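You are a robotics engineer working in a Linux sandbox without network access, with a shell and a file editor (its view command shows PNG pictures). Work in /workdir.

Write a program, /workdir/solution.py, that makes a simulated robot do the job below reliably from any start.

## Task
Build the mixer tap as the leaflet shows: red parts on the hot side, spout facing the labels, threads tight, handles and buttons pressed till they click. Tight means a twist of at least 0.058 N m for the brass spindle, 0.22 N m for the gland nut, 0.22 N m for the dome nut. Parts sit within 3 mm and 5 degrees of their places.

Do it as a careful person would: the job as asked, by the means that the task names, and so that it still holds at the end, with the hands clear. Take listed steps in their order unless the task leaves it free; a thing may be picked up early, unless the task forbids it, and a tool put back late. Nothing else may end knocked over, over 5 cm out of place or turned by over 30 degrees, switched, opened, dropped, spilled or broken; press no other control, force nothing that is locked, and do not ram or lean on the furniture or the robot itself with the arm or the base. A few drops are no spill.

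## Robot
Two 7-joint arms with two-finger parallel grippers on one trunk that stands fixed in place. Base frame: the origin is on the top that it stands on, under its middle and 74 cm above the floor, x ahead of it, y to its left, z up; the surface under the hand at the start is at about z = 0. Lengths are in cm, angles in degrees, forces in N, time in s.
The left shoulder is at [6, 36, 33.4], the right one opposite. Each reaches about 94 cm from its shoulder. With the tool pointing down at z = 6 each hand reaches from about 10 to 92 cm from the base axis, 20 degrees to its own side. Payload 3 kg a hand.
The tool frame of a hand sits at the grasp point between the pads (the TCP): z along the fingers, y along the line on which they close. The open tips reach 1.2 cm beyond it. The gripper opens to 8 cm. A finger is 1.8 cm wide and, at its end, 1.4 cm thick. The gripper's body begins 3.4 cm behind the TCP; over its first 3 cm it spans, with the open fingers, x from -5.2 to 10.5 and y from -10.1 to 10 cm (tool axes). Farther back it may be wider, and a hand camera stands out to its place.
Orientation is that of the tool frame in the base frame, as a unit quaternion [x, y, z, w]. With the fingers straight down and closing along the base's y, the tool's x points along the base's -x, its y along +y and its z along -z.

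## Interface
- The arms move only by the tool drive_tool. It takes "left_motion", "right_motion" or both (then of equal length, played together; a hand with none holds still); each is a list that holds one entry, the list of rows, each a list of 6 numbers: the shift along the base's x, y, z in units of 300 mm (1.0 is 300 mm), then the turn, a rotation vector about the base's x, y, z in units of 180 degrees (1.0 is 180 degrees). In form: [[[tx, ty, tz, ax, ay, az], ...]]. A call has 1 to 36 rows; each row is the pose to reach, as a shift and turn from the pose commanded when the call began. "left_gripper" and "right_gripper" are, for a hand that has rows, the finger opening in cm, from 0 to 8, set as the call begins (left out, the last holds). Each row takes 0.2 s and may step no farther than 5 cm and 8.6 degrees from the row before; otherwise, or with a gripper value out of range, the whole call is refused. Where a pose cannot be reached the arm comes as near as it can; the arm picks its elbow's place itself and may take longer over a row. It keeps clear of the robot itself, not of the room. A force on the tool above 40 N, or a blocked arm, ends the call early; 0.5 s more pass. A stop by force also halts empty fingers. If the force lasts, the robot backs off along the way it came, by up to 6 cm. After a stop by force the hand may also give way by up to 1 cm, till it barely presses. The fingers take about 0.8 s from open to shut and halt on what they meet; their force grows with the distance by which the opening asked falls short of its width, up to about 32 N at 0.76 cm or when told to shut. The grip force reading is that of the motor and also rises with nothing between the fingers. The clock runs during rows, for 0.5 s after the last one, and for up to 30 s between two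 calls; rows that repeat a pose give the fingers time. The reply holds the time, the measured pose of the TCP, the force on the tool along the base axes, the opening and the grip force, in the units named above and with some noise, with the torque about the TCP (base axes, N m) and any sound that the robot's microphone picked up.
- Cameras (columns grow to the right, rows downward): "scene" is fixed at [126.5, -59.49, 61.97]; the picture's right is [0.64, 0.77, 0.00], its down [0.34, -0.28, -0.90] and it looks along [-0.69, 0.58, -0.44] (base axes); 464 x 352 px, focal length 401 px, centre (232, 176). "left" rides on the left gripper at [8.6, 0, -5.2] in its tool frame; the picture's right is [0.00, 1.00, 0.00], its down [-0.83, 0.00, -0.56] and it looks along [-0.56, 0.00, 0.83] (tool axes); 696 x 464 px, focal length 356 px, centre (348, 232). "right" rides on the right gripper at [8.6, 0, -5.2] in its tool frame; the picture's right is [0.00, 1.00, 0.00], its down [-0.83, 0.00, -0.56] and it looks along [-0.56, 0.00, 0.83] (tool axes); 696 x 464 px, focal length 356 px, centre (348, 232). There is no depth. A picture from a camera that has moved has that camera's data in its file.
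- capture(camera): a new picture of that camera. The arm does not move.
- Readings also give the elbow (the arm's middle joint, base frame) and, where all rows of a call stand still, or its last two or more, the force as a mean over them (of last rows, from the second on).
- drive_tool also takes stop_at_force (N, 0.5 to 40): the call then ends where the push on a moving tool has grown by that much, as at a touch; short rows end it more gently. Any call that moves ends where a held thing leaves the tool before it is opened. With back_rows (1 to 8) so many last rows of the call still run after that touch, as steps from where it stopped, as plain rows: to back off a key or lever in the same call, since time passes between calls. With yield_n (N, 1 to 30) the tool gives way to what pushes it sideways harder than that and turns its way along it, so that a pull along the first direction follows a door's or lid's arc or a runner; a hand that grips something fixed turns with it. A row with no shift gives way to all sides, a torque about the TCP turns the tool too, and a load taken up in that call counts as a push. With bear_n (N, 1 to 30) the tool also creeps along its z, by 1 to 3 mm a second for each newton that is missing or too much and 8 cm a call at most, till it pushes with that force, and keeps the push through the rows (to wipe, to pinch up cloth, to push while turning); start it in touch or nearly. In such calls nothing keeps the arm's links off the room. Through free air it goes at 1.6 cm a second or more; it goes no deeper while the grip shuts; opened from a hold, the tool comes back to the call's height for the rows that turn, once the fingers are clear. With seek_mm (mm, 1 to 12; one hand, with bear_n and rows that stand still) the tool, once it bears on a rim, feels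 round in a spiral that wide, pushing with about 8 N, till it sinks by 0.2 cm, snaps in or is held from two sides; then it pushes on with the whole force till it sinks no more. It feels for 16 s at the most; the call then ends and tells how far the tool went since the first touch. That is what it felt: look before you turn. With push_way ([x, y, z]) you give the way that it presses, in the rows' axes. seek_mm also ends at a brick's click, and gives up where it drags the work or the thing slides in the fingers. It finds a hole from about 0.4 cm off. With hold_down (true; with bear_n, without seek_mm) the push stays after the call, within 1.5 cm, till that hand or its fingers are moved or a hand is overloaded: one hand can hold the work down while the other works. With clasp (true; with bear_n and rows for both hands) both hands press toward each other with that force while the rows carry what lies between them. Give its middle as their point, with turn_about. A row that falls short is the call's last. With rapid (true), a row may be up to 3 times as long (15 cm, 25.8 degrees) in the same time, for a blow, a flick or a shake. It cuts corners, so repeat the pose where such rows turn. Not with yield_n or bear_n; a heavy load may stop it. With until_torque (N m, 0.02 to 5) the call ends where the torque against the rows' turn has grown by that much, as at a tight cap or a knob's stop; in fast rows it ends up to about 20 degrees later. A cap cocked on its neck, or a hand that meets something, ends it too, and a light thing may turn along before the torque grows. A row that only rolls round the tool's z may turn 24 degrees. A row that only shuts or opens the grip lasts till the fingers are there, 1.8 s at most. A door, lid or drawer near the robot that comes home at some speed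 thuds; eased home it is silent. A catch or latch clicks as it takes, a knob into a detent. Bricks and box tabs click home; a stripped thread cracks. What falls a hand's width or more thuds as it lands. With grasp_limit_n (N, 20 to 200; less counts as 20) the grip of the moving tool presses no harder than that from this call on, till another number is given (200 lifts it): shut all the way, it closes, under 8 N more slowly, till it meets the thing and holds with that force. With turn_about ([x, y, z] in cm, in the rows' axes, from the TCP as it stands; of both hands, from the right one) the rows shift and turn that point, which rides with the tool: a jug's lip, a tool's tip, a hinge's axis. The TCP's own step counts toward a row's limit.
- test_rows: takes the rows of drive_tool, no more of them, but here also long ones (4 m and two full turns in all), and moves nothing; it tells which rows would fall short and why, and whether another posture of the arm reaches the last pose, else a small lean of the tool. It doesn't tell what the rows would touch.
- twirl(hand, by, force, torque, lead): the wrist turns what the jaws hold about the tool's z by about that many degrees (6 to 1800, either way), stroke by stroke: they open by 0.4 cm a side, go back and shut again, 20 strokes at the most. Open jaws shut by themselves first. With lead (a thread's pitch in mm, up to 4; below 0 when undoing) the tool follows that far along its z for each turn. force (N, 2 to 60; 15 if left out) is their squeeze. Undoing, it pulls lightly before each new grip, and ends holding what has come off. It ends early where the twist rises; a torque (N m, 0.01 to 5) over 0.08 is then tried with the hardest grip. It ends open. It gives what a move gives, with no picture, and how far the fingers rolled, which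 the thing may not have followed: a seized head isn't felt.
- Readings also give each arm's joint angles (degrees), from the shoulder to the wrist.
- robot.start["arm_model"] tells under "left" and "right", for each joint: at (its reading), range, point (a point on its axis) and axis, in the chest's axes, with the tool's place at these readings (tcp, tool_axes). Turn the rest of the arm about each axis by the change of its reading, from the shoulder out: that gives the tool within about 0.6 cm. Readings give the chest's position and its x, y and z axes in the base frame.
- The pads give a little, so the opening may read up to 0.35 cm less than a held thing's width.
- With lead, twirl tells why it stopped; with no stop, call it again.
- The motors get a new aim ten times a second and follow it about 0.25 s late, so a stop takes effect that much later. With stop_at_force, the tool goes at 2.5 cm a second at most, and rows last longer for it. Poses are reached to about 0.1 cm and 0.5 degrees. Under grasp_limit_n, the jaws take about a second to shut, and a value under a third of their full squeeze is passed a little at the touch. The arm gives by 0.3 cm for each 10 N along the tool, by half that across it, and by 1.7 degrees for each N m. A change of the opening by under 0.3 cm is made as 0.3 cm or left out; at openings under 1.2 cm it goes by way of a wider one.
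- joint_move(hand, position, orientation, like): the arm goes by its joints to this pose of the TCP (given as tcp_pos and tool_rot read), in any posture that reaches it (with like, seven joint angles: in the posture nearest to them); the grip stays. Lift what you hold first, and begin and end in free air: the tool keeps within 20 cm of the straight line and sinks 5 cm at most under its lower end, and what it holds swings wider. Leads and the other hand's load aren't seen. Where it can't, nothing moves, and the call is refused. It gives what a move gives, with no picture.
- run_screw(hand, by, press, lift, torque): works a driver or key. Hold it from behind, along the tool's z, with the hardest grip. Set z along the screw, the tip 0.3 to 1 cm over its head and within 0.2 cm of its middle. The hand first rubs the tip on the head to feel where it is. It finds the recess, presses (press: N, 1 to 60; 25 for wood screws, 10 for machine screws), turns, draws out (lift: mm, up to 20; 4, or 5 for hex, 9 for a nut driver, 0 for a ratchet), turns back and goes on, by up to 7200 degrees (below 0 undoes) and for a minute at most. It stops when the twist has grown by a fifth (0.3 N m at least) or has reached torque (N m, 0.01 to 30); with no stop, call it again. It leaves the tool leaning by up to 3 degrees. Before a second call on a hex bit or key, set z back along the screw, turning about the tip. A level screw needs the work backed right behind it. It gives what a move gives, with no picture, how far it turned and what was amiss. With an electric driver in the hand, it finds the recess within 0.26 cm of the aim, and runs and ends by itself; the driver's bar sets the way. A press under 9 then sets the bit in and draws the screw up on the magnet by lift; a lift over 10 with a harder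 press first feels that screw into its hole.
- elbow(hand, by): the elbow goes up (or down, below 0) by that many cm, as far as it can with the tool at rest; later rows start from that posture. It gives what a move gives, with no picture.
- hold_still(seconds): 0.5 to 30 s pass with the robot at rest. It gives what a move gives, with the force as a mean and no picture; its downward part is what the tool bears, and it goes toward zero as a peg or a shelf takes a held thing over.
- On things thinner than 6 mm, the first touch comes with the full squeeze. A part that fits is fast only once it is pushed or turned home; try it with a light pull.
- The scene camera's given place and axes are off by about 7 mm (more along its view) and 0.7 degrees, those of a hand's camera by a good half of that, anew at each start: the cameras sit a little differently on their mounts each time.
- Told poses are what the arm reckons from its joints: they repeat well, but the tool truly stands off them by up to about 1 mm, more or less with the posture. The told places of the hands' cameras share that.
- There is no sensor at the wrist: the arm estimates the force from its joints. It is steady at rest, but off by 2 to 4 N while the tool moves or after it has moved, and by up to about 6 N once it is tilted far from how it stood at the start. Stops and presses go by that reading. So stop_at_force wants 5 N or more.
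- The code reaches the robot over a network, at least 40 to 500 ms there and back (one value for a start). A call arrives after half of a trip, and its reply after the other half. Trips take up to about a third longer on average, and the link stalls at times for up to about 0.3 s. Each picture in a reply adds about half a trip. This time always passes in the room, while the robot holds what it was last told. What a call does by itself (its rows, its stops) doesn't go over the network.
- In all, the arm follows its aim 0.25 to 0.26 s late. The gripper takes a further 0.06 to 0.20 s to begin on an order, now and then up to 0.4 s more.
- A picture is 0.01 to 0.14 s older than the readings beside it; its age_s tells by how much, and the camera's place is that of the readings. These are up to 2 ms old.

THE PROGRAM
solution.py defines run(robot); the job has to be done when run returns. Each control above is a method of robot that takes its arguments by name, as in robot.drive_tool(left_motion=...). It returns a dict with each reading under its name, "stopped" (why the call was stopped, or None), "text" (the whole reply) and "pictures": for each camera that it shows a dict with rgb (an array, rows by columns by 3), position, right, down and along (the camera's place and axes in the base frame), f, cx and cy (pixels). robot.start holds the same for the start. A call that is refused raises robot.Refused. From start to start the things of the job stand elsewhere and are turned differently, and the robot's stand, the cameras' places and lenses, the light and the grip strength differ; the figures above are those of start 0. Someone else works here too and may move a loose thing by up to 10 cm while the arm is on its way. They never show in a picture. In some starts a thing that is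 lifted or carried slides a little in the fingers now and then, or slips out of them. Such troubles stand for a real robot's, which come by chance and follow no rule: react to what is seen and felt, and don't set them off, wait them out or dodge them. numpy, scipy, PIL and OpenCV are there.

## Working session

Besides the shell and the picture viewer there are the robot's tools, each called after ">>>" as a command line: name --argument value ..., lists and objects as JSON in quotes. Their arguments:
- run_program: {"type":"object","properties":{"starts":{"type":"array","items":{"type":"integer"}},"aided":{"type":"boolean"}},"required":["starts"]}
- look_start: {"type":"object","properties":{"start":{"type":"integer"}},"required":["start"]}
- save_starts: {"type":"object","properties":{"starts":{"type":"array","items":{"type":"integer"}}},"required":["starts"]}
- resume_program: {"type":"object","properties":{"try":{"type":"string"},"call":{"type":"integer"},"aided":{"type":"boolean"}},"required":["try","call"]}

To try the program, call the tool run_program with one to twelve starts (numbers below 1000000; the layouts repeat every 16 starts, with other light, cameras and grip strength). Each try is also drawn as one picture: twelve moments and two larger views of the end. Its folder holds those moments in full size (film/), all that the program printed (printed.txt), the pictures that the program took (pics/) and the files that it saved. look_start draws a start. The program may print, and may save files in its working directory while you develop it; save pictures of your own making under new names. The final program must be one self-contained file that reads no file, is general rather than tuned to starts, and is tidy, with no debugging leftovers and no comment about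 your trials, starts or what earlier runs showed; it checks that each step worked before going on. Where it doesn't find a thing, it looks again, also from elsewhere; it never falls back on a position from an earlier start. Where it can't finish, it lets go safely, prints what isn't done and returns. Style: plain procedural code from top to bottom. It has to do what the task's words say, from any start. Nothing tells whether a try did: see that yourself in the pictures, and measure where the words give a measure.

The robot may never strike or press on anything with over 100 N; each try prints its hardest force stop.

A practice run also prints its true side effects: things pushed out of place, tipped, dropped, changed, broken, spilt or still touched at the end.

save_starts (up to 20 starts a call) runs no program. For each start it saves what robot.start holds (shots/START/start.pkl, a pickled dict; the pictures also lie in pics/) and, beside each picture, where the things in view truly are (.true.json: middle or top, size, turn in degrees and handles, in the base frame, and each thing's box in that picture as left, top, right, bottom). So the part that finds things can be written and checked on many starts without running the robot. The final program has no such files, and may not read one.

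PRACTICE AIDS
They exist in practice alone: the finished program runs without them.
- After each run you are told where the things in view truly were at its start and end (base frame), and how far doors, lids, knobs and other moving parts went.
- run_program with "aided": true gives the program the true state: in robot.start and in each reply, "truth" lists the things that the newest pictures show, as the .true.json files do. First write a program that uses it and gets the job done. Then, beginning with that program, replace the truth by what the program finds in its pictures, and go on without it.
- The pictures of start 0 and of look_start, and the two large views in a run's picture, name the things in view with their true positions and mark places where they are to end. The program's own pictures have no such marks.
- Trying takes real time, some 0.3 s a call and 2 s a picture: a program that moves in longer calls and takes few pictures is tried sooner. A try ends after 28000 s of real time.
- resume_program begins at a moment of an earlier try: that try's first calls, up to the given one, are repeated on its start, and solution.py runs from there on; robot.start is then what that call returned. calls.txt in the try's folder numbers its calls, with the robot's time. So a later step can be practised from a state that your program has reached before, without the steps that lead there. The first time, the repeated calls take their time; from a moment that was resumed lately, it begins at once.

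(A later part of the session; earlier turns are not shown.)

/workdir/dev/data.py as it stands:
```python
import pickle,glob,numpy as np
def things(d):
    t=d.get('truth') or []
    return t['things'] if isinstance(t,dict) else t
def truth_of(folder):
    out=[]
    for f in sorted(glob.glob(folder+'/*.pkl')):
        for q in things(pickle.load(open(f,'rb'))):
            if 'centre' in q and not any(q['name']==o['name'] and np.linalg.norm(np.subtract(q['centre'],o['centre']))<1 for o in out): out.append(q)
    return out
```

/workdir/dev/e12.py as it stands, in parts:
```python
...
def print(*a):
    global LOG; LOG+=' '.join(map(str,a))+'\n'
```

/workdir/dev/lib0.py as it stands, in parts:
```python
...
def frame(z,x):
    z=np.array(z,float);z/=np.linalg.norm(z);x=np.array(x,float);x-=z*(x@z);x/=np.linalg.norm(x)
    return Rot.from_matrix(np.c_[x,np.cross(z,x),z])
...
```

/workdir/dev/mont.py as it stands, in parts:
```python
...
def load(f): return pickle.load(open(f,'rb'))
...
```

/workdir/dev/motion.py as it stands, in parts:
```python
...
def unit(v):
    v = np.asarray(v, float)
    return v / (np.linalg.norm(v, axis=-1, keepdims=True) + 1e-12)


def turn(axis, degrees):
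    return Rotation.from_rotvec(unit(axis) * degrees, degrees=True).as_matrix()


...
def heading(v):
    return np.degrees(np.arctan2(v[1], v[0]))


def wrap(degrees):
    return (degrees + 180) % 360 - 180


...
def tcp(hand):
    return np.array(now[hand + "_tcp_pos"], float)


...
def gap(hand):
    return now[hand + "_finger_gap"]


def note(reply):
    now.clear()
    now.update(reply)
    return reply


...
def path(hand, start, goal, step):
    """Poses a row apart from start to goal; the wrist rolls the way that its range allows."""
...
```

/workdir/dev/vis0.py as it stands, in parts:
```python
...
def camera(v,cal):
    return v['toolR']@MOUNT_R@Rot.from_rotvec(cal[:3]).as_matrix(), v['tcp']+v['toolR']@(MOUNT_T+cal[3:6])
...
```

View /workdir/v/a.png

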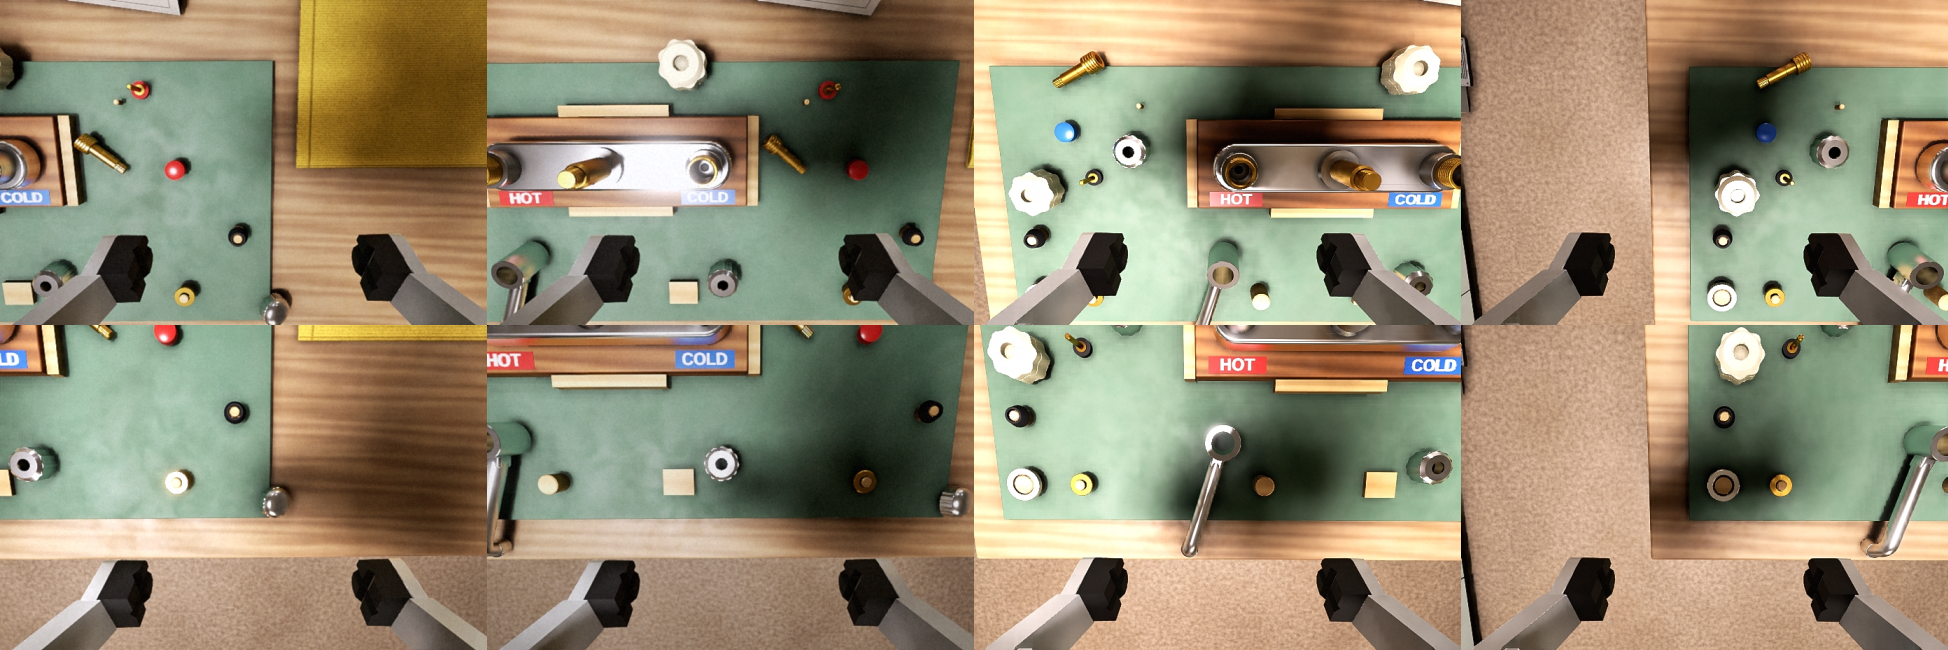

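```bash
cd /workdir && python - <<'E'
import sys; sys.path.insert(0,'dev')
from data import *
import json
for s in range(16):
    T={}
    for f in glob.glob(f'shots/{s}/pics/*.true.json'):
        t=json.load(open(f)); t=t['things'] if isinstance(t,dict) else t
        for q in t:
            if 'centre' in q: T[(q['name'],tuple(np.round(q['centre'][:2])))]=q
    if s in (3,): 
        for q in T.values(): print(q)
    print(s,' '.join('%s(%.0f,%.0f%s)'%(q['name'].split()[-1][:4],q['centre'][0],q['centre'][1],(' t%d'%q['tilt'] if abs(q.get('tilt',0) or 0)>6 and 'spindle' not in q['name'] else '')) for q in T.values()))
E
```

```text
0 valv(59,18) wash(67,-28) pack(60,-35) valv(54,-28) wash(67,26) pack(60,33) seal(67,-35) spou(66,0) spin(44,-34) nut(54,-34) hand(64,-23) butt(71,20) spin(66,10) nut(51,20) hand(35,25) butt(47,-28)
1 valv(70,6) wash(67,-28) pack(60,-35) valv(71,-25) wash(67,26) pack(60,33) seal(67,-35) spou(69,-6) spin(41,-36) nut(54,-30) hand(47,-38) butt(64,13) spin(43,17) nut(49,25) hand(35,29) butt(49,-28)
2 wash(67,-34) pack(60,-40) valv(58,-36) wash(67,22) pack(60,28) seal(67,-40) spou(61,-14) spin(53,-38) nut(49,-29) hand(42,-38) spin(59,8) nut(54,13) hand(42,24) butt(57,-28) nut(50,26) body(50,-6)
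{'name': 'brass washer', 'centre': [67.0, -33.5, 2.2], 'size': [2.5, 2.4, 0.2], 'yaw': 90.0, 'tilt': 0, 'foot_top_z': [2.1, 2.3]}
{'name': 'cone packing', 'centre': [59.5, -40.0, 2.3], 'size': [2.4, 2.3, 0.8], 'yaw': 90.0, 'tilt': 0, 'foot_top_z': [1.9, 2.7]}
{'name': 'black jumper valve', 'centre': [52.2, -32.8, 2.5], 'size': [1.9, 1.9, 3.2], 'yaw': 167.0, 'tilt': 0, 'foot_top_z': [0.9, 4.1]}
{'name': 'brass washer', 'centre': [67.0, 21.5, 2.2], 'size': [2.5, 2.4, 0.2], 'yaw': 90.0, 'tilt': 0, 'foot_top_z': [2.1, 2.3], 'box': [463, 191, 486, 211]}
{'name': 'cone packing', 'centre': [59.5, 28.0, 2.3], 'size': [2.4, 2.3, 0.8], 'yaw': 90.0, 'tilt': 0, 'foot_top_z': [1.9, 2.7], 'box': [541, 122, 567, 146]}
{'name': 'spout seal', 'centre': [67.0, -40.0, 2.2], 'size': [3.6, 3.5, 0.5], 'yaw': 90.0, 'tilt': 0, 'foot_top_z': [1.9, 2.4]}
{'name': 'swivel spout', 'centre': [68.4, -19.4, 2.5], 'size': [3.6, 16.4, 4.4], 'yaw': 73.0, 'tilt': 7, 'foot_top_z': [-0.6, 5.7], 'box': [71, 140, 131, 263]}
{'name': 'brass spindle', 'centre': [40.4, -33.7, 1.7], 'size': [1.9, 1.8, 5.8], 'yaw': 26.0, 'tilt': 96, 'foot_top_z': [0.5, 2.9]}
{'name': 'gland nut', 'centre': [49.0, -28.0, 2.0], 'size': [3.8, 3.7, 2.2], 'yaw': -2.0, 'tilt': 0, 'foot_top_z': [0.9, 3.1]}
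{'name': 'fluted handle', 'centre': [53.6, -38.6, 2.6], 'size': [4.9, 4.8, 3.4], 'yaw': -114.0, 'tilt': 0, 'foot_top_z': [0.9, 4.3]}
{'name': 'red index button', 'centre': [51.5, 21.0, 1.7], 'size': [2.2, 2.2, 1.5], 'yaw': -92.0, 'tilt': 0, 'foot_top_z': [0.9, 2.4], 'box': [489, 30, 518, 59]}
{'name': 'brass spindle', 'centre': [49.8, 13.0, 1.7], 'size': [1.9, 1.8, 5.8], 'yaw': 140.0, 'tilt': 96, 'foot_top_z': [0.5, 2.9], 'box': [380, 0, 438, 51]}
{'name': 'gland nut', 'centre': [64.9, 5.7, 2.0], 'size': [3.8, 3.7, 2.2], 'yaw': 102.0, 'tilt': 0, 'foot_top_z': [0.9, 3.1], 'box': [314, 164, 349, 202]}
{'name': 'fluted handle', 'centre': [40.4, 1.9, 2.6], 'size': [4.9, 4.8, 3.4], 'yaw': -46.0, 'tilt': 0, 'foot_top_z': [0.9, 4.3]}
{'name': 'blue index button', 'centre': [46.9, -35.3, 1.7], 'size': [2.2, 2.2, 1.5], 'yaw': -134.0, 'tilt': 0, 'foot_top_z': [0.9, 2.4]}
{'name': 'dome nut', 'centre': [69.5, 32.7, 1.7], 'size': [3.6, 3.5, 2.0], 'yaw': 133.0, 'tilt': 27, 'foot_top_z': [-0.3, 3.7], 'box': [545, 200, 579, 232]}
3 wash(67,-34) pack(60,-40) valv(52,-33) wash(67,22) pack(60,28) seal(67,-40) spou(68,-19 t7) spin(40,-34) nut(49,-28) hand(54,-39) butt(52,21) spin(50,13) nut(65,6) hand(40,2) butt(47,-35) nut(70,33 t27)
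4 valv(45,9) wash(67,-38) pack(60,-45) valv(63,-40) wash(67,16) pack(60,23) seal(67,-45) spou(69,-22) spin(72,-36) nut(64,-32) hand(54,-43) spin(63,7) nut(70,1) hand(47,24) butt(44,-49) nut(68,28 t23)
5 wash(67,-34) pack(60,-40) valv(52,-30) wash(67,22) pack(60,28) seal(67,-40) spou(69,-10 t7) spin(42,-30) nut(58,-32) hand(42,-44) butt(61,22) spin(71,20) nut(54,21) hand(45,28) butt(53,-43) nut(65,32)
6 valv(52,13) wash(67,-34) pack(60,-40) valv(67,-27) wash(67,22) pack(60,28) seal(67,-40) spou(72,-11 t7) spin(48,-28) nut(62,-33) hand(49,-37) spin(72,18) nut(51,21) hand(46,28) butt(47,-43) nut(72,9 t24)
7 valv(48,11) wash(67,-34) pack(60,-40) valv(71,-28) wash(67,22) pack(60,28) seal(67,-40) spou(67,-10) spin(41,-33) nut(61,-30) hand(50,-35) butt(64,10) spin(43,9) nut(70,9) hand(43,28) butt(45,-43)
8 valv(50,13) wash(67,-34) pack(60,-40) valv(70,-28) wash(67,22) pack(60,28) seal(67,-40) spou(67,-6) spin(40,-28) nut(52,-32) hand(42,-42) butt(57,13) spin(61,14) nut(67,13) butt(54,-37) nut(69,30)
9 valv(53,12) wash(67,-34) pack(60,-40) valv(60,-34) wash(67,22) pack(60,28) seal(67,-40) spou(69,-12) spin(48,-42) nut(41,-34) hand(48,-30) butt(58,8) spin(45,21) nut(69,4) hand(41,31) butt(56,-35)
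10 valv(70,13) wash(67,-34) pack(60,-40) valv(71,-37) wash(67,22) pack(60,28) seal(67,-40) spou(71,-12 t7) spin(56,-34) nut(54,-28) hand(70,-27) butt(63,17) spin(54,15) nut(62,12) hand(36,27) butt(47,-44)
11 valv(60,11) wash(67,-28) pack(60,-35) valv(43,-36) wash(67,26) pack(60,33) seal(67,-35) spou(66,-12 t7) spin(49,-26) nut(50,-34) hand(41,-24) butt(64,16) spin(42,5) nut(54,22) hand(49,36) butt(57,-30)
12 valv(66,9) wash(67,-34) pack(60,-40) valv(63,-32) pack(60,28) seal(67,-40) spou(67,-6) spin(63,-43) nut(66,-26) hand(48,-27) spin(41,13) nut(66,16) hand(39,32 t30) butt(48,-43) nut(72,28 t22) t-sh(35,58)
13 valv(67,7) wash(67,-38) pack(60,-45) valv(54,-44) wash(67,16) pack(60,23) seal(67,-45) spou(69,-12 t20) spin(42,-33) nut(53,-35) hand(42,-45) butt(71,14) spin(43,5) nut(42,-9) hand(35,16) butt(53,-53 t180)
14 valv(48,14) wash(67,-34) pack(60,-40) valv(63,-35) wash(67,22) pack(60,28) seal(67,-40) spou(66,-5) spin(44,-42) nut(41,-29) hand(54,-27) butt(70,14) spin(42,6) nut(46,22) hand(35,22) butt(57,-34)
15 wash(67,-34) pack(60,-40) valv(55,-28) wash(67,22) pack(60,28) seal(67,-40) spou(70,-7) spin(54,-34) nut(44,-32) hand(43,-38) spin(46,18) nut(63,7) hand(45,29) butt(54,-40) nut(54,30) body(50,-6)
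```

```bash
cd /workdir && cat dev/e7.py | cut -c1-220; echo ------; cat dev/e8.py | cut -c1-220; echo -----; cat dev/e9.py | cut -c1-220
```

```text
def run(robot):
    note(robot.start); note(robot.hold_still(seconds=.5))
    h='left'
    pick(robot,h,[51.3,19.6,2.5],5.5,R=down(90)); shot(robot,h,'g_held')
    over(robot,h,14.3); truth(robot,['gland'],h)
    rel(robot,h,[0,0,-6],12,stop_at_force=6); b(h,'in'); truth(robot,['gland'],h)
    for k in range(6):
        r=note(robot.twirl(hand=h,by=360,force=25,torque=0.26,lead=2.0)); b(h,'twirl'); truth(robot,['gland'],h)
        if 'stopped:' in r['text'].replace('stops so',''): break
    for t in (.3,.35,.4):
        r=note(robot.twirl(hand=h,by=60,force=25,torque=t,lead=2.0)); b(h,'twirl%g'%t); truth(robot,['gland'],h)
    rel(robot,h,[0,0,9],2,grip=5); home(robot,h); shot(robot,h,'g_done'); truth(robot,['gland','spindle'],h)
    pick(robot,h,[34.9,25.2,2.3],7,R=down(0)); shot(robot,h,'h_held')
    over(robot,h,15.2); truth(robot,['handle'],h)
    rel(robot,h,[0,0,-3],10,stop_at_force=6); b(h,'in'); truth(robot,['handle'],h)
    for f in (10,18,28):
        rel(robot,h,[0,0,0],8,bear_n=f); b(h,'bear%d'%f); truth(robot,['handle'],h)
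    rel(robot,h,[0,0,0],grip=7); rel(robot,h,[0,0,7],2); shot(robot,h,'h_done'); truth(robot,['handle','spindle'],h)
    pick(robot,h,[71.4,19.7,2.5],4); shot(robot,h,'b_held')
    over(robot,h,16.2); truth(robot,['button'],h)
    rel(robot,h,[0,0,-3],10,stop_at_force=6); b(h,'in'); truth(robot,['button'],h)
    for f in (10,18,28):
        rel(robot,h,[0,0,0],8,bear_n=f); b(h,'bear%d'%f); truth(robot,['button'],h)
    rel(robot,h,[0,0,0],grip=4); rel(robot,h,[0,0,7],2); shot(robot,h,'b_done'); truth(robot,['handle','button'],h)
------
import time
def run(robot):
    t0=time.time()
    note(robot.start); r=note(robot.hold_still(seconds=.5)); print(r['text'])
    h='left'
    r=rel(robot,h,[0,0,9],2,grip=5); b(h); print(r[h+'_joint angles'])
    r=rel(robot,h,[0,0,0],5,rv=[0,0,-90]); print(r['text'],r['stopped'],list(r))
    r=move(robot,h,[50,10,20],down(0)); b(h); print(r[h+'_joint angles'])
    print(time.time()-t0)
-----
def run(robot):
    begin(robot); h='left'
    move(robot,'right',[45,-42,30])
    play(robot,{h:[(aim[h][0],turn(UP,8*k)@aim[h][1]) for k in range(1,15)]},{h:5}); b(h)
    move(robot,h,[X,Y,9.3],down(30),step=1); b(h)
    for k in range(5):
        if tw(robot,h,['gland'],by=360,force=25,torque=0.26,lead=2.0): break
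    for t in (.3,.35,.4): tw(robot,h,['gland'],by=60,force=25,torque=t,lead=2.0)
    shift(robot,h,[0,0,10],grip=5); b(h); truth(robot,['gland','spindle','body'],h,shot(robot,h,'g_done'))
    pick(robot,h,[34.9,25.2,2.3],7); shot(robot,h,'h_held')
    over(robot,h,15.2); truth(robot,['handle'],h)
    shift(robot,h,[0,0,-3],step=.3,stop_at_force=6); b(h,'in'); truth(robot,['handle'],h)
    for f in (10,18,28): bear(robot,h,f); truth(robot,['handle'],h)
    jaws(robot,h,7); shift(robot,h,[0,0,7]); truth(robot,['handle','spindle'],h,shot(robot,h,'h_done'))
    pick(robot,h,[71.4,19.7,2.5],4); shot(robot,h,'b_held')
    over(robot,h,16.2); truth(robot,['button'],h)
    shift(robot,h,[0,0,-3],step=.3,stop_at_force=6); b(h,'in'); truth(robot,['button'],h)
    for f in (10,18,28): bear(robot,h,f); truth(robot,['button'],h)
    jaws(robot,h,4); shift(robot,h,[0,0,7]); truth(robot,['handle','button'],h,shot(robot,h,'b_done'))
```

```bash
cd /workdir && python - <<'E'
import pickle,cv2,numpy as np
ims=[]
for n in ['cr0','cr1','cr2','cr3','cr4','cl0']:
    ims.append(cv2.resize(pickle.load(open(f'runs/013_start2/{n}.pkl','rb'))['pic']['rgb'][:,:,::-1],None,fx=.8,fy=.8,interpolation=cv2.INTER_AREA))
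cv2.imwrite('v/a.png',np.vstack([np.hstack(ims[:3]),np.hstack(ims[3:])]))
d=pickle.load(open('runs/013_start2/start.pkl','rb')); print(d.keys()); print({k:v for k,v in d['pictures']['left'].items() if k!='rgb'}); print(d['arm_model']['right'])
E
```

```text
dict_keys(['stopped', 'text', 't', 'left_tcp_pos', 'left_tool_rot', 'left_force', 'left_torque', 'left_finger_gap', 'left_grasp_force', 'left_joint angles', 'left_elbow', 'right_tcp_pos', 'right_tool_rot', 'right_force', 'right_torque', 'right_finger_gap', 'right_grasp_force', 'right_joint angles', 'right_elbow', 'chest position', 'chest axes', 'truth', 'pictures', 'arm_model'])
{'position': array([55.39, 11.94, 40.27]), 'right': array([-2.e-04,  1.e+00, -1.e-04]), 'down': array([8.266e-01, 3.000e-04, 5.629e-01]), 'along': array([ 0.5629,  0.    , -0.8266]), 'f': 355.9, 'cx': 348.0, 'cy': 232.0, 'age_s': 0.019}
{'at': [-1.37, -7.19, 0.18, 134.24, -0.01, 53.04, -1.25], 'range': [[-164.0, 164.0], [-99.0, 99.0], [-164.0, 164.0], [6.0, 174.0], [-164.0, 164.0], [-33.0, 179.0], [-209.0, 119.0]], 'point': [[6.0, -36.0, 0.0], [6.0, -36.0, 0.0], [2.04, -35.91, 31.35], [10.23, -36.07, 32.39], [45.84, -36.82, 15.84], [45.84, -36.82, 15.84], [54.62, -37.01, 5.12]], 'axis': [[0.0, 0.0, 1.0], [0.0238, 0.9997, 0.0], [-0.1252, 0.003, 0.9921], [0.0207, 0.9998, -0.0004], [0.798, -0.0168, -0.6025], [0.0207, 0.9998, -0.0005], [-0.0016, -0.0004, -1.0]], 'slides': [False, False, False, False, False, False, False], 'tcp': [54.6, -37.01, -4.88], 'tool_axes': [[-1.0, -0.0011, 0.0016], [-0.0011, 1.0, -0.0004], [-0.0016, -0.0004, -1.0]]}
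```

View /workdir/v/a.png

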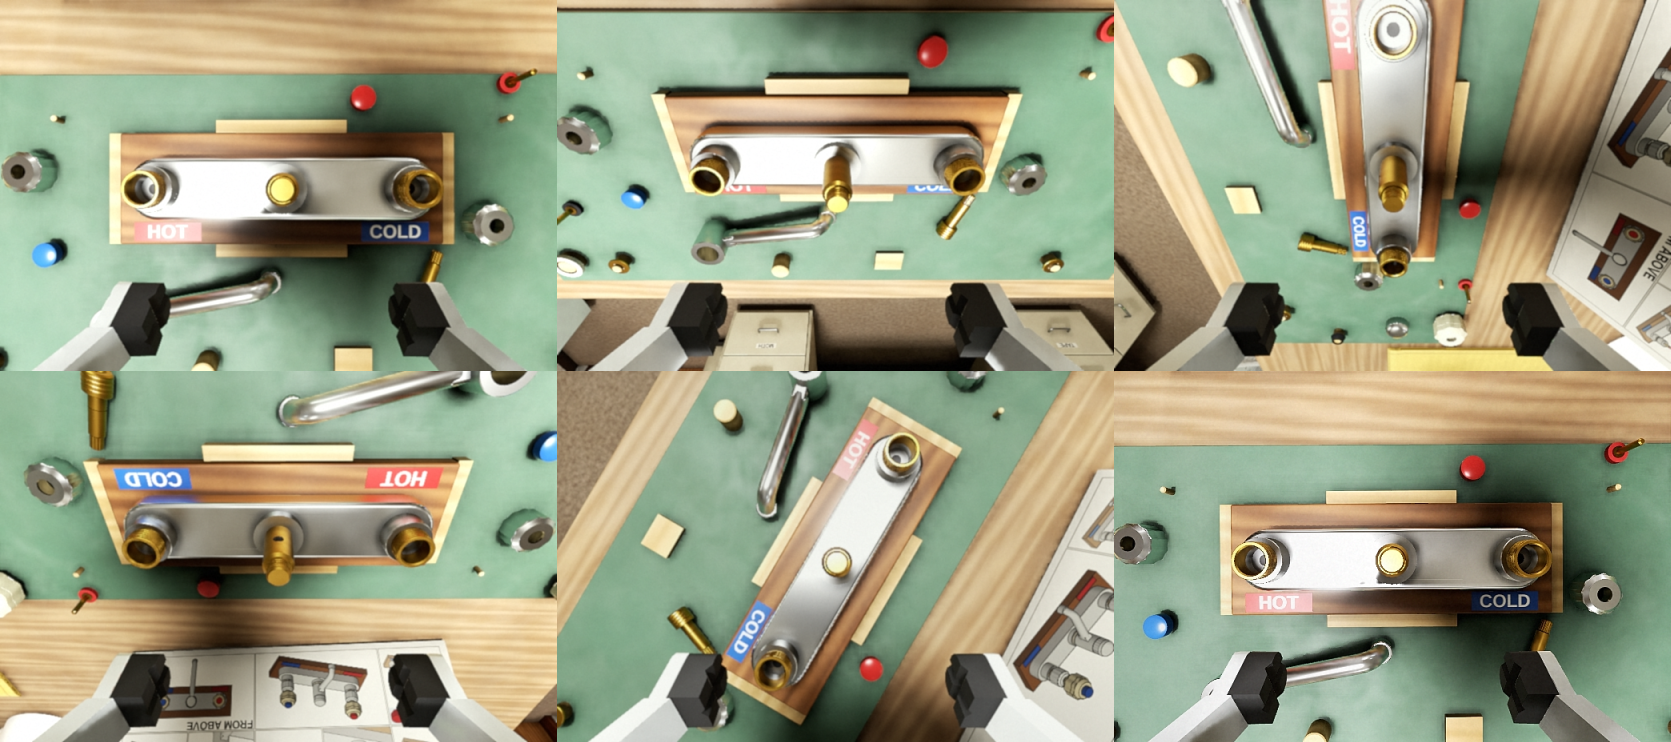

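```bash
cd /workdir && grep -v '^import' dev/e5.py | cut -c1-200; echo -----; cat dev/e6.py | cut -c1-200; cat runs/008_start0/printed.txt | cut -c1-200 | head -30
```

```text
X,Y=50.5,-11.15
def pick(robot,h,p,gap,lim=200,R=None):
    R=R or down(0)
    move(robot,h,[p[0],p[1],20],R,grip=gap)
    move(robot,h,[p[0],p[1],p[2]+3],R)
    move(robot,h,p,R,step=1)
    rel(robot,h,[0,0,0],grip=0,grasp_limit_n=lim); b(h,'grip')
    rel(robot,h,[0,0,20-p[2]],6); b(h,'lift')
def run(robot):
    note(robot.start); note(robot.hold_still(seconds=.5))
    h='left'
    move(robot,h,[X-.05,Y,14.3],down(0)); b(h,'above')
    rel(robot,h,[0,0,-4],10,stop_at_force=5); b(h,'in'); truth(robot,['spindle'],h)
    for k in range(4):
        r=note(robot.twirl(hand=h,by=360,force=30,torque=0.075,lead=3.0)); b(h,'twirl'); truth(robot,['spindle'],h)
        if k==0: print(r['text'])
        if 'twist' in r['text'] and k: break
    rel(robot,h,[0,0,7],2,grip=4); shot(robot,h,'spindle'); truth(robot,['spindle','valve'],h)
-----
X,Y=50.5,-11.15
def pick(robot,h,p,gap,lim=200,R=None):
    R=R or down(0)
    move(robot,h,[p[0],p[1],20],R,grip=gap)
    move(robot,h,[p[0],p[1],p[2]+3],R)
    move(robot,h,p,R,step=1)
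    rel(robot,h,[0,0,0],grip=0,grasp_limit_n=lim); b(h,'grip')
    rel(robot,h,[0,0,20-p[2]],6); b(h,'lift')
def over(robot,h,z,x=X,y=Y):
    move(robot,h,[x,y,20]); move(robot,h,[x,y,z+1]); move(robot,h,[x,y,z])
def tz(robot,h,n,d):
    o=[]
    for k in range(n):
        r=rel(robot,h,[0,0,0],rv=[0,0,-d]); o.append((round(rot(h).as_euler('xyz',degrees=True)[2]),r[h+'_torque'][2]))
        if 'sound' in r['text'] or 'crack' in r['text']: b(h)
    print(o)
def run(robot):
    note(robot.start); note(robot.hold_still(seconds=.5))
    h='left'
    move(robot,h,[X,Y,16],down(60)); move(robot,h,[X,Y,11.2],step=1)
    print('free'); tz(robot,h,6,3)
    rel(robot,h,[0,0,0],grip=0); b(h,'grip')
    tz(robot,h,14,3); truth(robot,['spindle'],h)
    rel(robot,h,[0,0,0],grip=3); tz(robot,h,3,3)
    rel(robot,h,[0,0,8],2,grip=4)
    pick(robot,h,[67,26.5,2.7],4,20); shot(robot,h,'w_held')
    over(robot,h,13.3); shot(robot,h,'w_over');truth(robot,['washer'],h)
    rel(robot,h,[0,0,-5],10,stop_at_force=5); b(h,'in'); truth(robot,['washer'],h)
    rel(robot,h,[0,0,.1]);rel(robot,h,[0,0,0],grip=4); rel(robot,h,[0,0,9],2); shot(robot,h,'w_done');truth(robot,['washer'],h)
    pick(robot,h,[59.5,33,2.7],4,20); shot(robot,h,'p_held')
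    over(robot,h,13.5); truth(robot,['packing'],h)
    rel(robot,h,[0,0,-5],10,stop_at_force=5); b(h,'in'); truth(robot,['packing'],h)
    rel(robot,h,[0,0,.1]);rel(robot,h,[0,0,0],grip=4); rel(robot,h,[0,0,9],2); shot(robot,h,'p_done');truth(robot,['packing','washer'],h)
    pick(robot,h,[51.3,19.6,2.5],5.5); shot(robot,h,'g_held')
    over(robot,h,14.3); truth(robot,['gland'],h)
    rel(robot,h,[0,0,-6],12,stop_at_force=6); b(h,'in'); truth(robot,['gland'],h)
    for k in range(6):
        r=note(robot.twirl(hand=h,by=360,force=25,torque=0.3,lead=2.0)); b(h,'twirl'); truth(robot,['gland'],h)
        if 'stopped' in r['text']: break
    rel(robot,h,[0,0,7],2,grip=5); shot(robot,h,'g_done'); truth(robot,['gland','spindle'],h)
free
[(-123, 0.11), (-126, 0.19), (-129, 0.12), (-132, 0.13), (-135, 0.08), (-138, 0.14)]
grip t 180.6 l [50.51, -11.12, 11.17] [0.2, -0.1, 42.1] F [-1.0, 0.4, 0.7] T [-0.13, -0.19, 0.14] gap 1.09 32.1 
[(-141, 0.1), (-144, 0.06), (-147, 0.17), (-150, 0.25), (-153, 0.1), (-156, 0.17), (-159, 0.25), (-162, -0.02), (-165, 0.06), (-168, -0.12), (-171, 0.22), (-174, 0.16), (-177, 0.09), (-180, 0.22)]
   TRUE brass spindle [50.5, -11.1, 9.1] -48.0 0
[(177, 0.1), (174, 0.23), (171, 0.07)]
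grip t 205.9 l [66.99, 26.56, 2.75] [-0.2, 0.0, 0.1] F [-0.3, 1.6, 0.6] T [-0.32, -0.03, 0.07] gap 2.39 17.2 
lift t 207.9 l [66.92, 26.52, 20.01] [-0.2, 0.1, -0.0] F [-1.1, 0.5, -0.3] T [-0.17, -0.16, 0.05] gap 2.39 17.7 
   TRUE brass washer [50.5, -11.0, 12.8] 89.0 0
in t 216.4 l [50.48, -11.11, 9.22] [-0.2, 0.2, -0.2] F [-1.0, -0.4, 0.5] T [-0.06, -0.15, -0.01] gap 2.42 17.9 stopped in row 10 (left hand): the force on the tool changed by as much as was asked; the
   TRUE brass washer [50.5, -11.1, 8.8] 89.0 14
   TRUE brass washer [50.4, -11.1, 8.0] 89.0 0
grip t 228.2 l [59.49, 33.05, 2.65] [0.0, 0.0, -0.1] F [-0.8, -0.3, -0.4] T [-0.02, -0.12, 0.08] gap 2.29 18.7 
lift t 230.1 l [59.49, 33.1, 19.98] [0.1, 0.0, -0.1] F [-1.0, 0.1, -0.2] T [0.06, -0.09, -0.02] gap 2.29 18.7 
   TRUE cone packing [50.5, -11.0, 13.2] 90.0 1
in t 237.6 l [50.52, -11.12, 11.38] [0.3, -0.0, 0.1] F [-1.2, -0.6, -0.6] T [-0.09, -0.22, 0.24] gap 2.29 18.6 stopped in row 6 (left hand): the force on the tool changed by as much as was asked; the 
   TRUE cone packing [50.6, -11.1, 11.1] 90.0 9
   TRUE brass washer [50.4, -11.1, 8.0] 89.0 0
   TRUE cone packing [50.5, -11.2, 8.5] 95.0 0
grip t 248.5 l [51.37, 19.66, 4.44] [-0.2, 0.0, 0.0] F [-0.9, 0.0, 0.5] T [-0.1, -0.09, 0.21] gap 0.0 24.9 stops so far: 1, the hardest at 44 N
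lift t 250.4 l [51.31, 19.62, 22.05] [-0.2, -0.1, 0.0] F [-0.7, -0.6, -0.1] T [0.21, -0.04, -0.14] gap 0.0 24.9 stops so far: 1, the hardest at 44 N
in t 256.7 l [50.46, -11.23, 13.23] [-0.1, 0.0, 0.0] F [-0.8, 0.9, 1.9] T [0.0, -0.05, 0.13] gap 0.0 25.0 stops so far: 1, the hardest at 44 N | stopped in row 4 (left hand): the force on the tool cha
twirl t 259.2 l [50.55, -11.14, 13.25] [-0.2, 0.0, 0.0] F [-1.4, 1.3, 0.8] T [0.06, -0.11, 0.06] gap 0.0 25.2 stops so far: 1, the hardest at 44 N | fingers rolled: 0.0 | strokes: 0 | stopped: the jaw
   TRUE brass spindle [50.5, -11.1, 9.1] -48.0 0
```

```bash
mkdir -p /workdir/src && cd /workdir && cat > src/a_head.py <<'E'
"""Builds the mixer tap: finds the parts with the hand cameras and fits them in the leaflet's order.

Lengths are in cm, angles in degrees, forces in N. A pose is a position p and a rotation matrix R.
A part's p is the middle of its foot, and the last column of its R points from the foot to the top.
"""
import cv2
import numpy as np
from scipy.optimize import least_squares
from scipy.spatial.transform import Rotation

UP = np.array([0.0, 0.0, 1.0])
SIDE = {"left": 1, "right": -1}
OTHER = {"left": "right", "right": "left"}
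SHOULDER = np.array([6.0, 36.0])
WRIST_MIDDLE = -52

# The hand camera in the tool frame.
MOUNT = np.array([8.635, 0.0, -5.205])
MOUNT_AXES = Rotation.from_euler("zy", [90, -34.22], degrees=True).as_matrix()

# Heights of what things rest on, and the places on the tap body: its x axis points to the labels.
TABLE, MAT, PEG, BOARD, BAR, RIM, POST = 0.0, 0.9, 2.0, 2.3, 5.7, 7.9, 10.8
SITES = {"hot": np.array([0, -10.15, 0]), "cold": np.array([0, 10.15, 0]), "post": np.zeros(3)}

# For each kind of part:
#   outline: its cross-section as (radius, height) corners, clockwise    colour: how it looks
#   grip: the height of the TCP over its foot    width: what the jaws read on it    squeeze: their force
#   seat: the height of its foot when it is fitted
VALVE = [(0, 3.2), (0.25, 3.2), (0.25, 0.58), (0.6, 0.58), (0.6, 0.48), (0.94, 0.48), (0.94, 0), (0, 0)]
BUTTON = [(0, 1.55), (0.44, 1.51), (0.76, 1.42), (1.09, 1.28), (1.09, 0.55), (0.66, 0.55), (0.66, 0), (0, 0)]
KINDS = {
    "spout": dict(outline=[(1.12, 3.75), (1.77, 3.75), (1.77, 0), (1.12, 0)],
                  colour="grey", grip=4.1, width=3.49, squeeze=200, seat=6.2),
    "handle": dict(outline=[(0.72, 3.4), (1.78, 3.4), (2.3, 2.8), (2.3, 0.85), (1.55, 0), (0.72, 0)],
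                   colour="grey", grip=2.3, width=4.7, squeeze=200, seat=9.9),
    "gland nut": dict(outline=[(0.65, 2.2), (1.4, 2.2), (1.82, 1.87), (1.82, 0), (1.36, 0), (1.36, 1.8), (0.65, 1.8)],
                      colour="grey", grip=1.7, width=3.6, squeeze=200, seat=7.0),
    "seal": dict(outline=[(1.15, 0.5), (1.78, 0.5), (1.78, 0), (1.15, 0)],
                 colour="grey", grip=0.7, width=3.25, squeeze=200, seat=5.7),
    "dome nut": dict(outline=[(0, 2.0), (0.6, 1.93), (1.1, 1.72), (1.5, 1.4), (1.76, 1.1), (1.76, 0), (0.7, 0),
                              (0.7, 1.2), (0, 1.2)],
                     colour="grey", grip=1.2, width=3.5, squeeze=200, seat=9.9),
    "spindle": dict(outline=[(0, 5.8), (0.49, 5.8), (0.49, 4.7), (0.55, 4.7), (0.55, 1.55), (0.92, 1.55), (0.92, 0),
                             (0, 0)],
                    colour="brass", grip=5.2, width=1.09, squeeze=200, seat=6.2),
    "red valve": dict(outline=VALVE, colour="red", grip=3.55, width=0.46, squeeze=20, seat=5.5),
    "black valve": dict(outline=VALVE, colour="black", grip=3.55, width=0.46, squeeze=20, seat=5.5),
    "washer": dict(outline=[(0.65, 0.2), (1.22, 0.2), (1.22, 0), (0.65, 0)],
                   colour="brass", grip=0.6, width=2.39, squeeze=20, seat=7.9),
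    "packing": dict(outline=[(0.64, 0.8), (0.85, 0.8), (1.18, 0.15), (1.18, 0), (0.64, 0)],
                    colour="black", grip=0.7, width=2.29, squeeze=20, seat=8.1),
    "red button": dict(outline=BUTTON, colour="red", grip=1.8, width=2.1, squeeze=200, seat=12.73),
    "blue button": dict(outline=BUTTON, colour="blue", grip=1.8, width=2.1, squeeze=200, seat=12.73),
}
COLOURS = ["other", "red", "blue", "brass", "black", "grey"]

# The leaflet's order.
STEPS = [("red valve", "hot"), ("black valve", "cold"), ("spindle", "hot"), ("spindle", "cold"),
         ("washer", "hot"), ("washer", "cold"), ("packing", "hot"), ("packing", "cold"),
         ("gland nut", "hot"), ("gland nut", "cold"), ("seal", "post"), ("spout", "post"), ("dome nut", "post"),
         ("handle", "hot"), ("handle", "cold"), ("red button", "hot"), ("blue button", "cold")]

now = {}      # the latest readings
aim = {}      # hand: the pose last commanded
bias = {}     # hand: how far its camera's told place lies off the told TCP
mounts = {}   # hand: the measured turn and shift of its camera on the mount
body = {}     # hand: the pose of the tap body as this hand sees it
leaflet = {}  # the middle of its foot and the way it faces
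parts = []    # the parts found so far, loose, held or fitted


E
cp dev/motion.py src/b_motion.py; echo >> src/b_motion.py; echo >> src/b_motion.py
cat > src/c_vision.py <<'E'
# ---------------------------------------------------------------- shapes

def solid(outline, origin=(0, 0, 0), frame=np.eye(3), rims=True):
    """A solid of revolution, with the points on its rims and faces that pictures are compared at."""
    corners = np.array(outline, float)
    sides = np.roll(corners, -1, 0) - corners
    normals = unit(sides[:, ::-1] * [-1, 1])
    rim, face = [np.zeros((0, 13))], []
    for (r, h), side, normal, before in zip(corners, sides, normals, np.roll(normals, 1, 0)):
        if rims and r > 0 and before[0] * normal[1] - before[1] * normal[0] < 0:
            a = np.linspace(0, 360, int(60 * r), endpoint=False)
            rim.append(np.c_[ring(r, h, a), ring(1, 0, a + 90), ring(*normal, a), ring(*before, a),
                             np.full(len(a), normal @ before < 0.85)])
        a = np.arange(0, 360, 30)
        middle = (r, h) + side / 2
        face.append(np.c_[ring(*middle, a), ring(*normal, a) * middle[0] * np.linalg.norm(side)])
    section = cv2.fillPoly(np.zeros((600, 150), np.uint8), [np.int32(np.round(corners * 50))], 1)
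    section = cv2.erode(section, np.ones((3, 3)))
    section[[0, -1]] = 0
    return dict(corners=corners, sides=sides, rim=np.vstack(rim), face=np.vstack(face), section=section,
                origin=np.array(origin, float), frame=frame)


def ring(r, h, degrees):
    a = np.radians(degrees)
    return np.c_[r * np.cos(a), r * np.sin(a), h + 0 * a]


def unhidden(piece, points, eye):
    rays = points[:, None] + unit(eye - points)[:, None] * np.arange(0.08, 4.5, 0.08)[:, None]
    r = np.minimum(np.hypot(rays[..., 0], rays[..., 1]) * 50 + 0.5, 149).astype(int)
    return ~piece["section"][np.clip(rays[..., 2] * 50 + 0.5, 0, 599).astype(int), r].any(1)


def contour(shape, eye):
    """Points and tangents of the edges that show from the eye, in the shape's own frame."""
    found = []
    for piece in shape:
        e = (eye - piece["origin"]) @ piece["frame"]
        rim = piece["rim"]
        rays = e - rim[:, :3]
        grazing = (rays * rim[:, 6:9]).sum(1) * (rays * rim[:, 9:12]).sum(1) < 0
        rows = [rim[grazing | (rim[:, 12] > 0), :6]]
        for (r, h), (dr, dh) in zip(piece["corners"], piece["sides"]):
            cosine = (r + dr / dh * (e[2] - h)) / np.hypot(e[0], e[1]) if dh < -0.25 else 1
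            if abs(cosine) < 1:
                s = np.arange(0.05, -dh, 0.1) / -dh
                for sign in (1, -1):
                    a = heading(e) + sign * np.degrees(np.arccos(cosine)) + 0 * s
                    rows.append(np.c_[ring(r + dr * s, h + dh * s, a), unit(ring(dr, dh, a))])
        rows = np.vstack(rows)
        rows = rows[unhidden(piece, rows[:, :3], e)]
        found.append(np.c_[rows[:, :3] @ piece["frame"].T + piece["origin"], rows[:, 3:] @ piece["frame"].T])
    found = np.vstack(found)
    return found[:, :3], found[:, 3:]


def surface(shape, eye):
    """Points on the faces of the shape's first piece that show from the eye, with their apparent areas."""
    face = shape[0]["face"]
    area = (unit(eye - face[:, :3]) * face[:, 3:]).sum(1)
    keep = (area > 0) & unhidden(shape[0], face[:, :3], eye)
    return face[keep, :3], area[keep]


def add_shapes():
    for kind in KINDS.values():
        kind["shape"] = [solid(kind["outline"])]
        kind["radius"], kind["height"] = np.max(kind["outline"], 0)
    tube = solid([(0, 7.6), (0.78, 7.6), (0.78, 0), (0, 0)], (3, 0, 1.88), turn([0, 1, 0], 80.6), rims=False)
    KINDS["spout"]["shape"].append(tube)


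def body_shape():
    bore = [(1.05, 1.3), (1.36, 1.3), (1.36, 0), (1.05, 0)]
    post = [(0, 5.1), (0.69, 5.1), (0.69, 3.85), (1.08, 3.85), (1.08, 0), (0, 0)]
    return [solid(bore, SITES[site] + UP * (RIM - 1.3)) for site in ("hot", "cold")] + [solid(post, UP * BAR)]


# ---------------------------------------------------------------- pictures

def camera_pose(picture):
    """The tool's pose as the picture tells it."""
    axes = Rotation.from_matrix(np.c_[picture["right"], picture["down"], picture["along"]]).as_matrix()
    R = axes @ MOUNT_AXES.T
    return np.array(picture["position"], float) - R @ MOUNT, R


def edge_map(rgb, blur):
    """The direction of the edge at each pixel, as a double angle, with a length of up to 1."""
    soft = cv2.GaussianBlur(rgb, (0, 0), blur)
    light = cv2.GaussianBlur(rgb.mean(2), (0, 0), 4 * blur)[..., None] + 25
    gx, gy = (cv2.Sobel(soft, cv2.CV_32F, *d, scale=blur / 8) / light for d in ((1, 0), (0, 1)))
    xx, xy, yy = (gx * gx).sum(2), (gx * gy).sum(2), (gy * gy).sum(2)
    return np.dstack([xx - yy, 2 * xy]) / (xx + yy + 0.06 ** 2)[..., None]


def colour_map(rgb):
    """The index in COLOURS of each pixel."""
    hue, saturation, value = cv2.split(cv2.cvtColor(cv2.GaussianBlur(rgb, (0, 0), 0.8), cv2.COLOR_RGB2HSV))
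    around = cv2.blur(value, (71, 71))
    green = (hue > 80) & (hue < 190) & (saturation > 0.1)
    tests = [(abs(wrap(hue + 4)) < 13) & (saturation > 0.35) & (value > 30),
             (abs(hue - 217) < 22) & (saturation > 0.35) & (value > 30),
             (abs(hue - 45) < 13) & (saturation > 0.55) & (value > 0.4 * around),
             (value < 0.45 * around) & ~(green & (saturation > 0.3) & (value > 20)),
             (saturation < 0.3) & ~green]
    return np.select(tests, [1, 2, 3, 4, 5]).astype(np.uint8)


def view_of(hand, picture, distance):
    """Prepares a picture of things that lie about that far from the camera."""
    p, R = camera_pose(picture)
    rgb = np.float32(picture["rgb"])
    view = dict(hand=hand, p=p - bias[hand], R=R, f=picture["f"], rgb=rgb, colours=colour_map(rgb),
                centre=np.array([picture["cx"], picture["cy"]]) - 0.5, free=np.zeros(rgb.shape[:2], np.uint8),
                edges=edge_map(rgb, 1.0), broad=edge_map(rgb, 0.12 * picture["f"] / distance))
    view["free"][3:-3, 3:-3] = 1
    for side in (1, -1):
        finger = np.array([(x, side * (gap(hand) / 2 + y), z) for x in (-1.0, 1.0)
                           for y, z in ((-0.05, 1.3), (1.5, 1.3), (-0.05, -1), (0.4, -3.4), (3, -3.4))])
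        cv2.fillConvexPoly(view["free"], cv2.convexHull(np.int32(project(view, finger @ R.T + view["p"]))), 0)
    return view


def look(robot, hand, distance):
    return view_of(hand, robot.capture(camera=hand)["pictures"][hand], distance)


def eye_of(view):
    return view["p"] + view["R"] @ (MOUNT + mounts[view["hand"]][3:])


def project(view, points):
    roll = Rotation.from_rotvec(mounts[view["hand"]][:3], degrees=True).as_matrix()
    q = (points - eye_of(view)) @ (view["R"] @ MOUNT_AXES @ roll)
    return q[..., :2] / np.maximum(q[..., 2:], 0.5) * view["f"] + view["centre"]


def sample(image, pixels):
    mode = cv2.INTER_NEAREST if image.dtype == np.uint8 else cv2.INTER_LINEAR
    return cv2.remap(image, np.float32(pixels), None, mode)


def seen_contour(view, shape, p, R, thin=1):
    """The contour's points in the shape's frame, their pixels and the normals there."""
    points, tangents = (a[::thin] for a in contour(shape, (eye_of(view) - p) @ R))
    pixels = project(view, points @ R.T + p)
    along = unit(project(view, (points + 0.01 * tangents) @ R.T + p) - pixels)
    return points, pixels, along[:, ::-1] * [1, -1]


def showing(views, p, count=4):
    """The views that show this place best."""
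    views = [v for v in views if sample(v["free"], project(v, p[None, None]))[0, 0]]
    return sorted(views, key=lambda v: np.linalg.norm(project(v, p) - v["centre"]))[:count]


# ---------------------------------------------------------------- matching shapes to pictures

def match(views, shape, colour, p, R, shifts=None):
    """How well edges and colour agree with the shape at this pose (0 to 1 each), or at each shift from it."""
    edges, thin = ("edges", 1) if shifts is None else ("broad", 3)
    shifts = np.zeros((1, 3)) if shifts is None else shifts
    sums = np.zeros((4, len(shifts)))
    for view in views:
        points, _, normals = seen_contour(view, shape, p, R, thin)
        pixels = project(view, points @ R.T + p + shifts[:, None])
        free = sample(view["free"], pixels)
        double = np.c_[normals[:, 0] ** 2 - normals[:, 1] ** 2, 2 * normals[:, 0] * normals[:, 1]]
        sums[0] += (np.einsum("snk,nk->sn", sample(view[edges], pixels), double) * free).mean(1)
        sums[1] += free.mean(1)
        if colour:
            points, area = surface(shape, (eye_of(view) - p) @ R)
            pixels = project(view, points @ R.T + p + shifts[:, None])
            weight = sample(view["free"], pixels) * area / area.sum()
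            sums[2] += (weight * (sample(view["colours"], pixels) == COLOURS.index(colour))).sum(1)
            sums[3] += weight.sum(1)
    return sums[0] / np.maximum(sums[1], 0.6), sums[2] / np.maximum(sums[3], 0.6)


def grid(reach, pitch, heights):
    steps = np.arange(-reach, reach + 0.01, pitch)
    return np.stack(np.meshgrid(steps, steps, heights), -1).reshape(-1, 3)


def nearest_edges(view, pixels, normals, reach):
    """The edge found within reach pixels along each normal, and how clear it is."""
    steps = np.arange(-reach - 1, reach + 1.01, 0.5)
    line = sample(view["rgb"], pixels[:, None] + normals[:, None] * steps[:, None])
    slope = np.linalg.norm(line[:, 2:] - line[:, :-2], axis=2) / (line.mean((1, 2))[:, None] + 25)
    slope = cv2.GaussianBlur(slope, (5, 1), 1.0)
    before, here, after, steps = slope[:, :-2], slope[:, 1:-1], slope[:, 2:], steps[2:-2]
    merit = (here >= before) * (here > after) * np.minimum(here, 0.4) * np.exp(-1.5 * (steps / reach) ** 2)
    best = np.arange(len(pixels)), merit.argmax(1)
    bend = np.minimum(before - 2 * here + after, -1e-6)
    offset = steps[best[1]] + 0.25 * np.clip((before - after) / bend, -1, 1)[best]
    clear = np.clip((here[best] - 0.04) / 0.15, 0, 1) * (merit[best] > 0) * sample(view["free"], pixels[None])[0]
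    return pixels + normals * offset[:, None], clear


def fit(views, shape, p, R, doubt, pivot, reaches=(6, 4, 3, 2), axes=np.eye(3)):
    """Moves a pose till its contours lie on the edges in the views.

    doubt: how far it may shift along and turn about the axes; six more numbers free the camera's mount too.
    """
    doubt = np.array(doubt, float)
    hand = views[0]["hand"]
    mount = mounts[hand].copy()

    def pose(x):
        x = x * doubt
        if len(x) > 6:
            mounts[hand] = mount + x[6:]
        spin = Rotation.from_rotvec(axes @ x[3:6], degrees=True).as_matrix()
        return pivot + spin @ (p - pivot) + axes @ x[:3], spin @ R

    def misfit(x, marks):
        q, Q = pose(x)
        gaps = [clear * ((project(view, points @ Q.T + q) - edge) * normals).sum(1)
                for view, points, normals, edge, clear in marks]
        return np.concatenate(gaps + [x])

    x = np.zeros(len(doubt))
    for reach in reaches:
        marks = []
        for view in views:
            points, pixels, normals = seen_contour(view, shape, *pose(x))
            marks.append((view, points, normals, *nearest_edges(view, pixels, normals, reach)))
        x = least_squares(misfit, x, args=(marks,), loss="cauchy", f_scale=reach / 4, max_nfev=8).x
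    return pose(x)


E
cat > dev/off.py <<'E'
"""offline access to the program"""
import sys,glob,pickle,time,os
sys.path.insert(0,'/workdir/dev')
src=''.join(open(f).read() for f in sorted(glob.glob('/workdir/src/[a-z]_*.py')))
exec(compile(src,'prog','exec'))
np.set_printoptions(suppress=True,linewidth=200,precision=2)
from data import truth_of,things
add_shapes()
def load(f): return pickle.load(open(f,'rb'))
def begin(folder):
    s=load(folder+'/start.pkl'); note(s); parts.clear(); body.clear(); leaflet.clear()
    for h in SIDE:
        p,R=camera_pose(s['pictures'][h]); bias[h]=p-tcp(h); mounts[h]=np.zeros(6)
def V(f,h,d):
    x=load(f); note(x['r']); return view_of(h,x['pic'],d)
def draw(v,items,centre=None,scale=3,half=60):
    cs=project(v,np.asarray(centre if centre is not None else items[0][1]+items[0][2][:,2])).round()
    M=np.array([[scale,0,-(cs[0]-half)*scale],[0,scale,-(cs[1]-half)*scale]],float)
    im=cv2.warpAffine((255*(v['rgb'][:,:,::-1]*(.6+.4*v['free'][...,None])/255)**.8).astype(np.uint8),M,(int(2*half*scale),)*2,flags=cv2.INTER_CUBIC)
    for shape,p,R in items:
        for u in seen_contour(v,shape,p,R,2)[1]:
            u=M@[*u,1]; cv2.circle(im,(int(round(u[0]*4)),int(round(u[1]*4))),4,(255,0,255),-1,shift=2)
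    return im
def sheet(t,cols,out='/workdir/v/a.png'):
    t=list(t)
    while len(t)%cols: t.append(np.zeros_like(t[0]))
    cv2.imwrite(out,np.vstack([np.hstack(t[i:i+cols]) for i in range(0,len(t),cols)]))
PAL=np.array([(60,90,60),(0,0,255),(255,60,0),(0,200,255),(0,0,0),(230,230,230)],np.uint8)
E
python - <<'E'
exec(open('dev/off.py').read())
print(MOUNT_AXES)
t=[]
for s,n in ((0,'sr0'),(1,'sl3'),(4,'sr1'),(12,'sl2'),(13,'sr3'),(6,'sl1')):
    f=f'runs/013_start{s}'; begin(f); t0=time.time(); v=V(f'{f}/{n}.pkl','right' if n[1]=='r' else 'left',29); print(time.time()-t0,bias)
    t+= [cv2.resize(np.uint8(v['rgb'][:,:,::-1]*(.5+.5*v['free'][...,None])),None,fx=.7,fy=.7,interpolation=cv2.INTER_AREA),cv2.resize(PAL[v['colours']],None,fx=.7,fy=.7,interpolation=cv2.INTER_AREA)]
sheet(t,4)
E
```

```text
[[ 0.   -0.83 -0.56]
 [ 1.    0.   -0.  ]
 [ 0.   -0.56  0.83]]
0.11057829856872559 {'left': array([-0.12, -0.04,  0.03]), 'right': array([ 0.03,  0.03, -0.11])}
0.08659005165100098 {'left': array([ 0.04, -0.07,  0.03]), 'right': array([-0.  ,  0.03, -0.06])}
0.07320356369018555 {'left': array([ 0.1 , -0.02,  0.05]), 'right': array([-0.04,  0.  , -0.07])}
0.07395577430725098 {'left': array([0.13, 0.09, 0.03]), 'right': array([-0.06, -0.01, -0.09])}
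0.07677006721496582 {'left': array([-0.  , -0.1 ,  0.01]), 'right': array([-0.02,  0.04, -0.1 ])}
0.0701904296875 {'left': array([0.1 , 0.05, 0.02]), 'right': array([ 0.01,  0.  , -0.07])}
```

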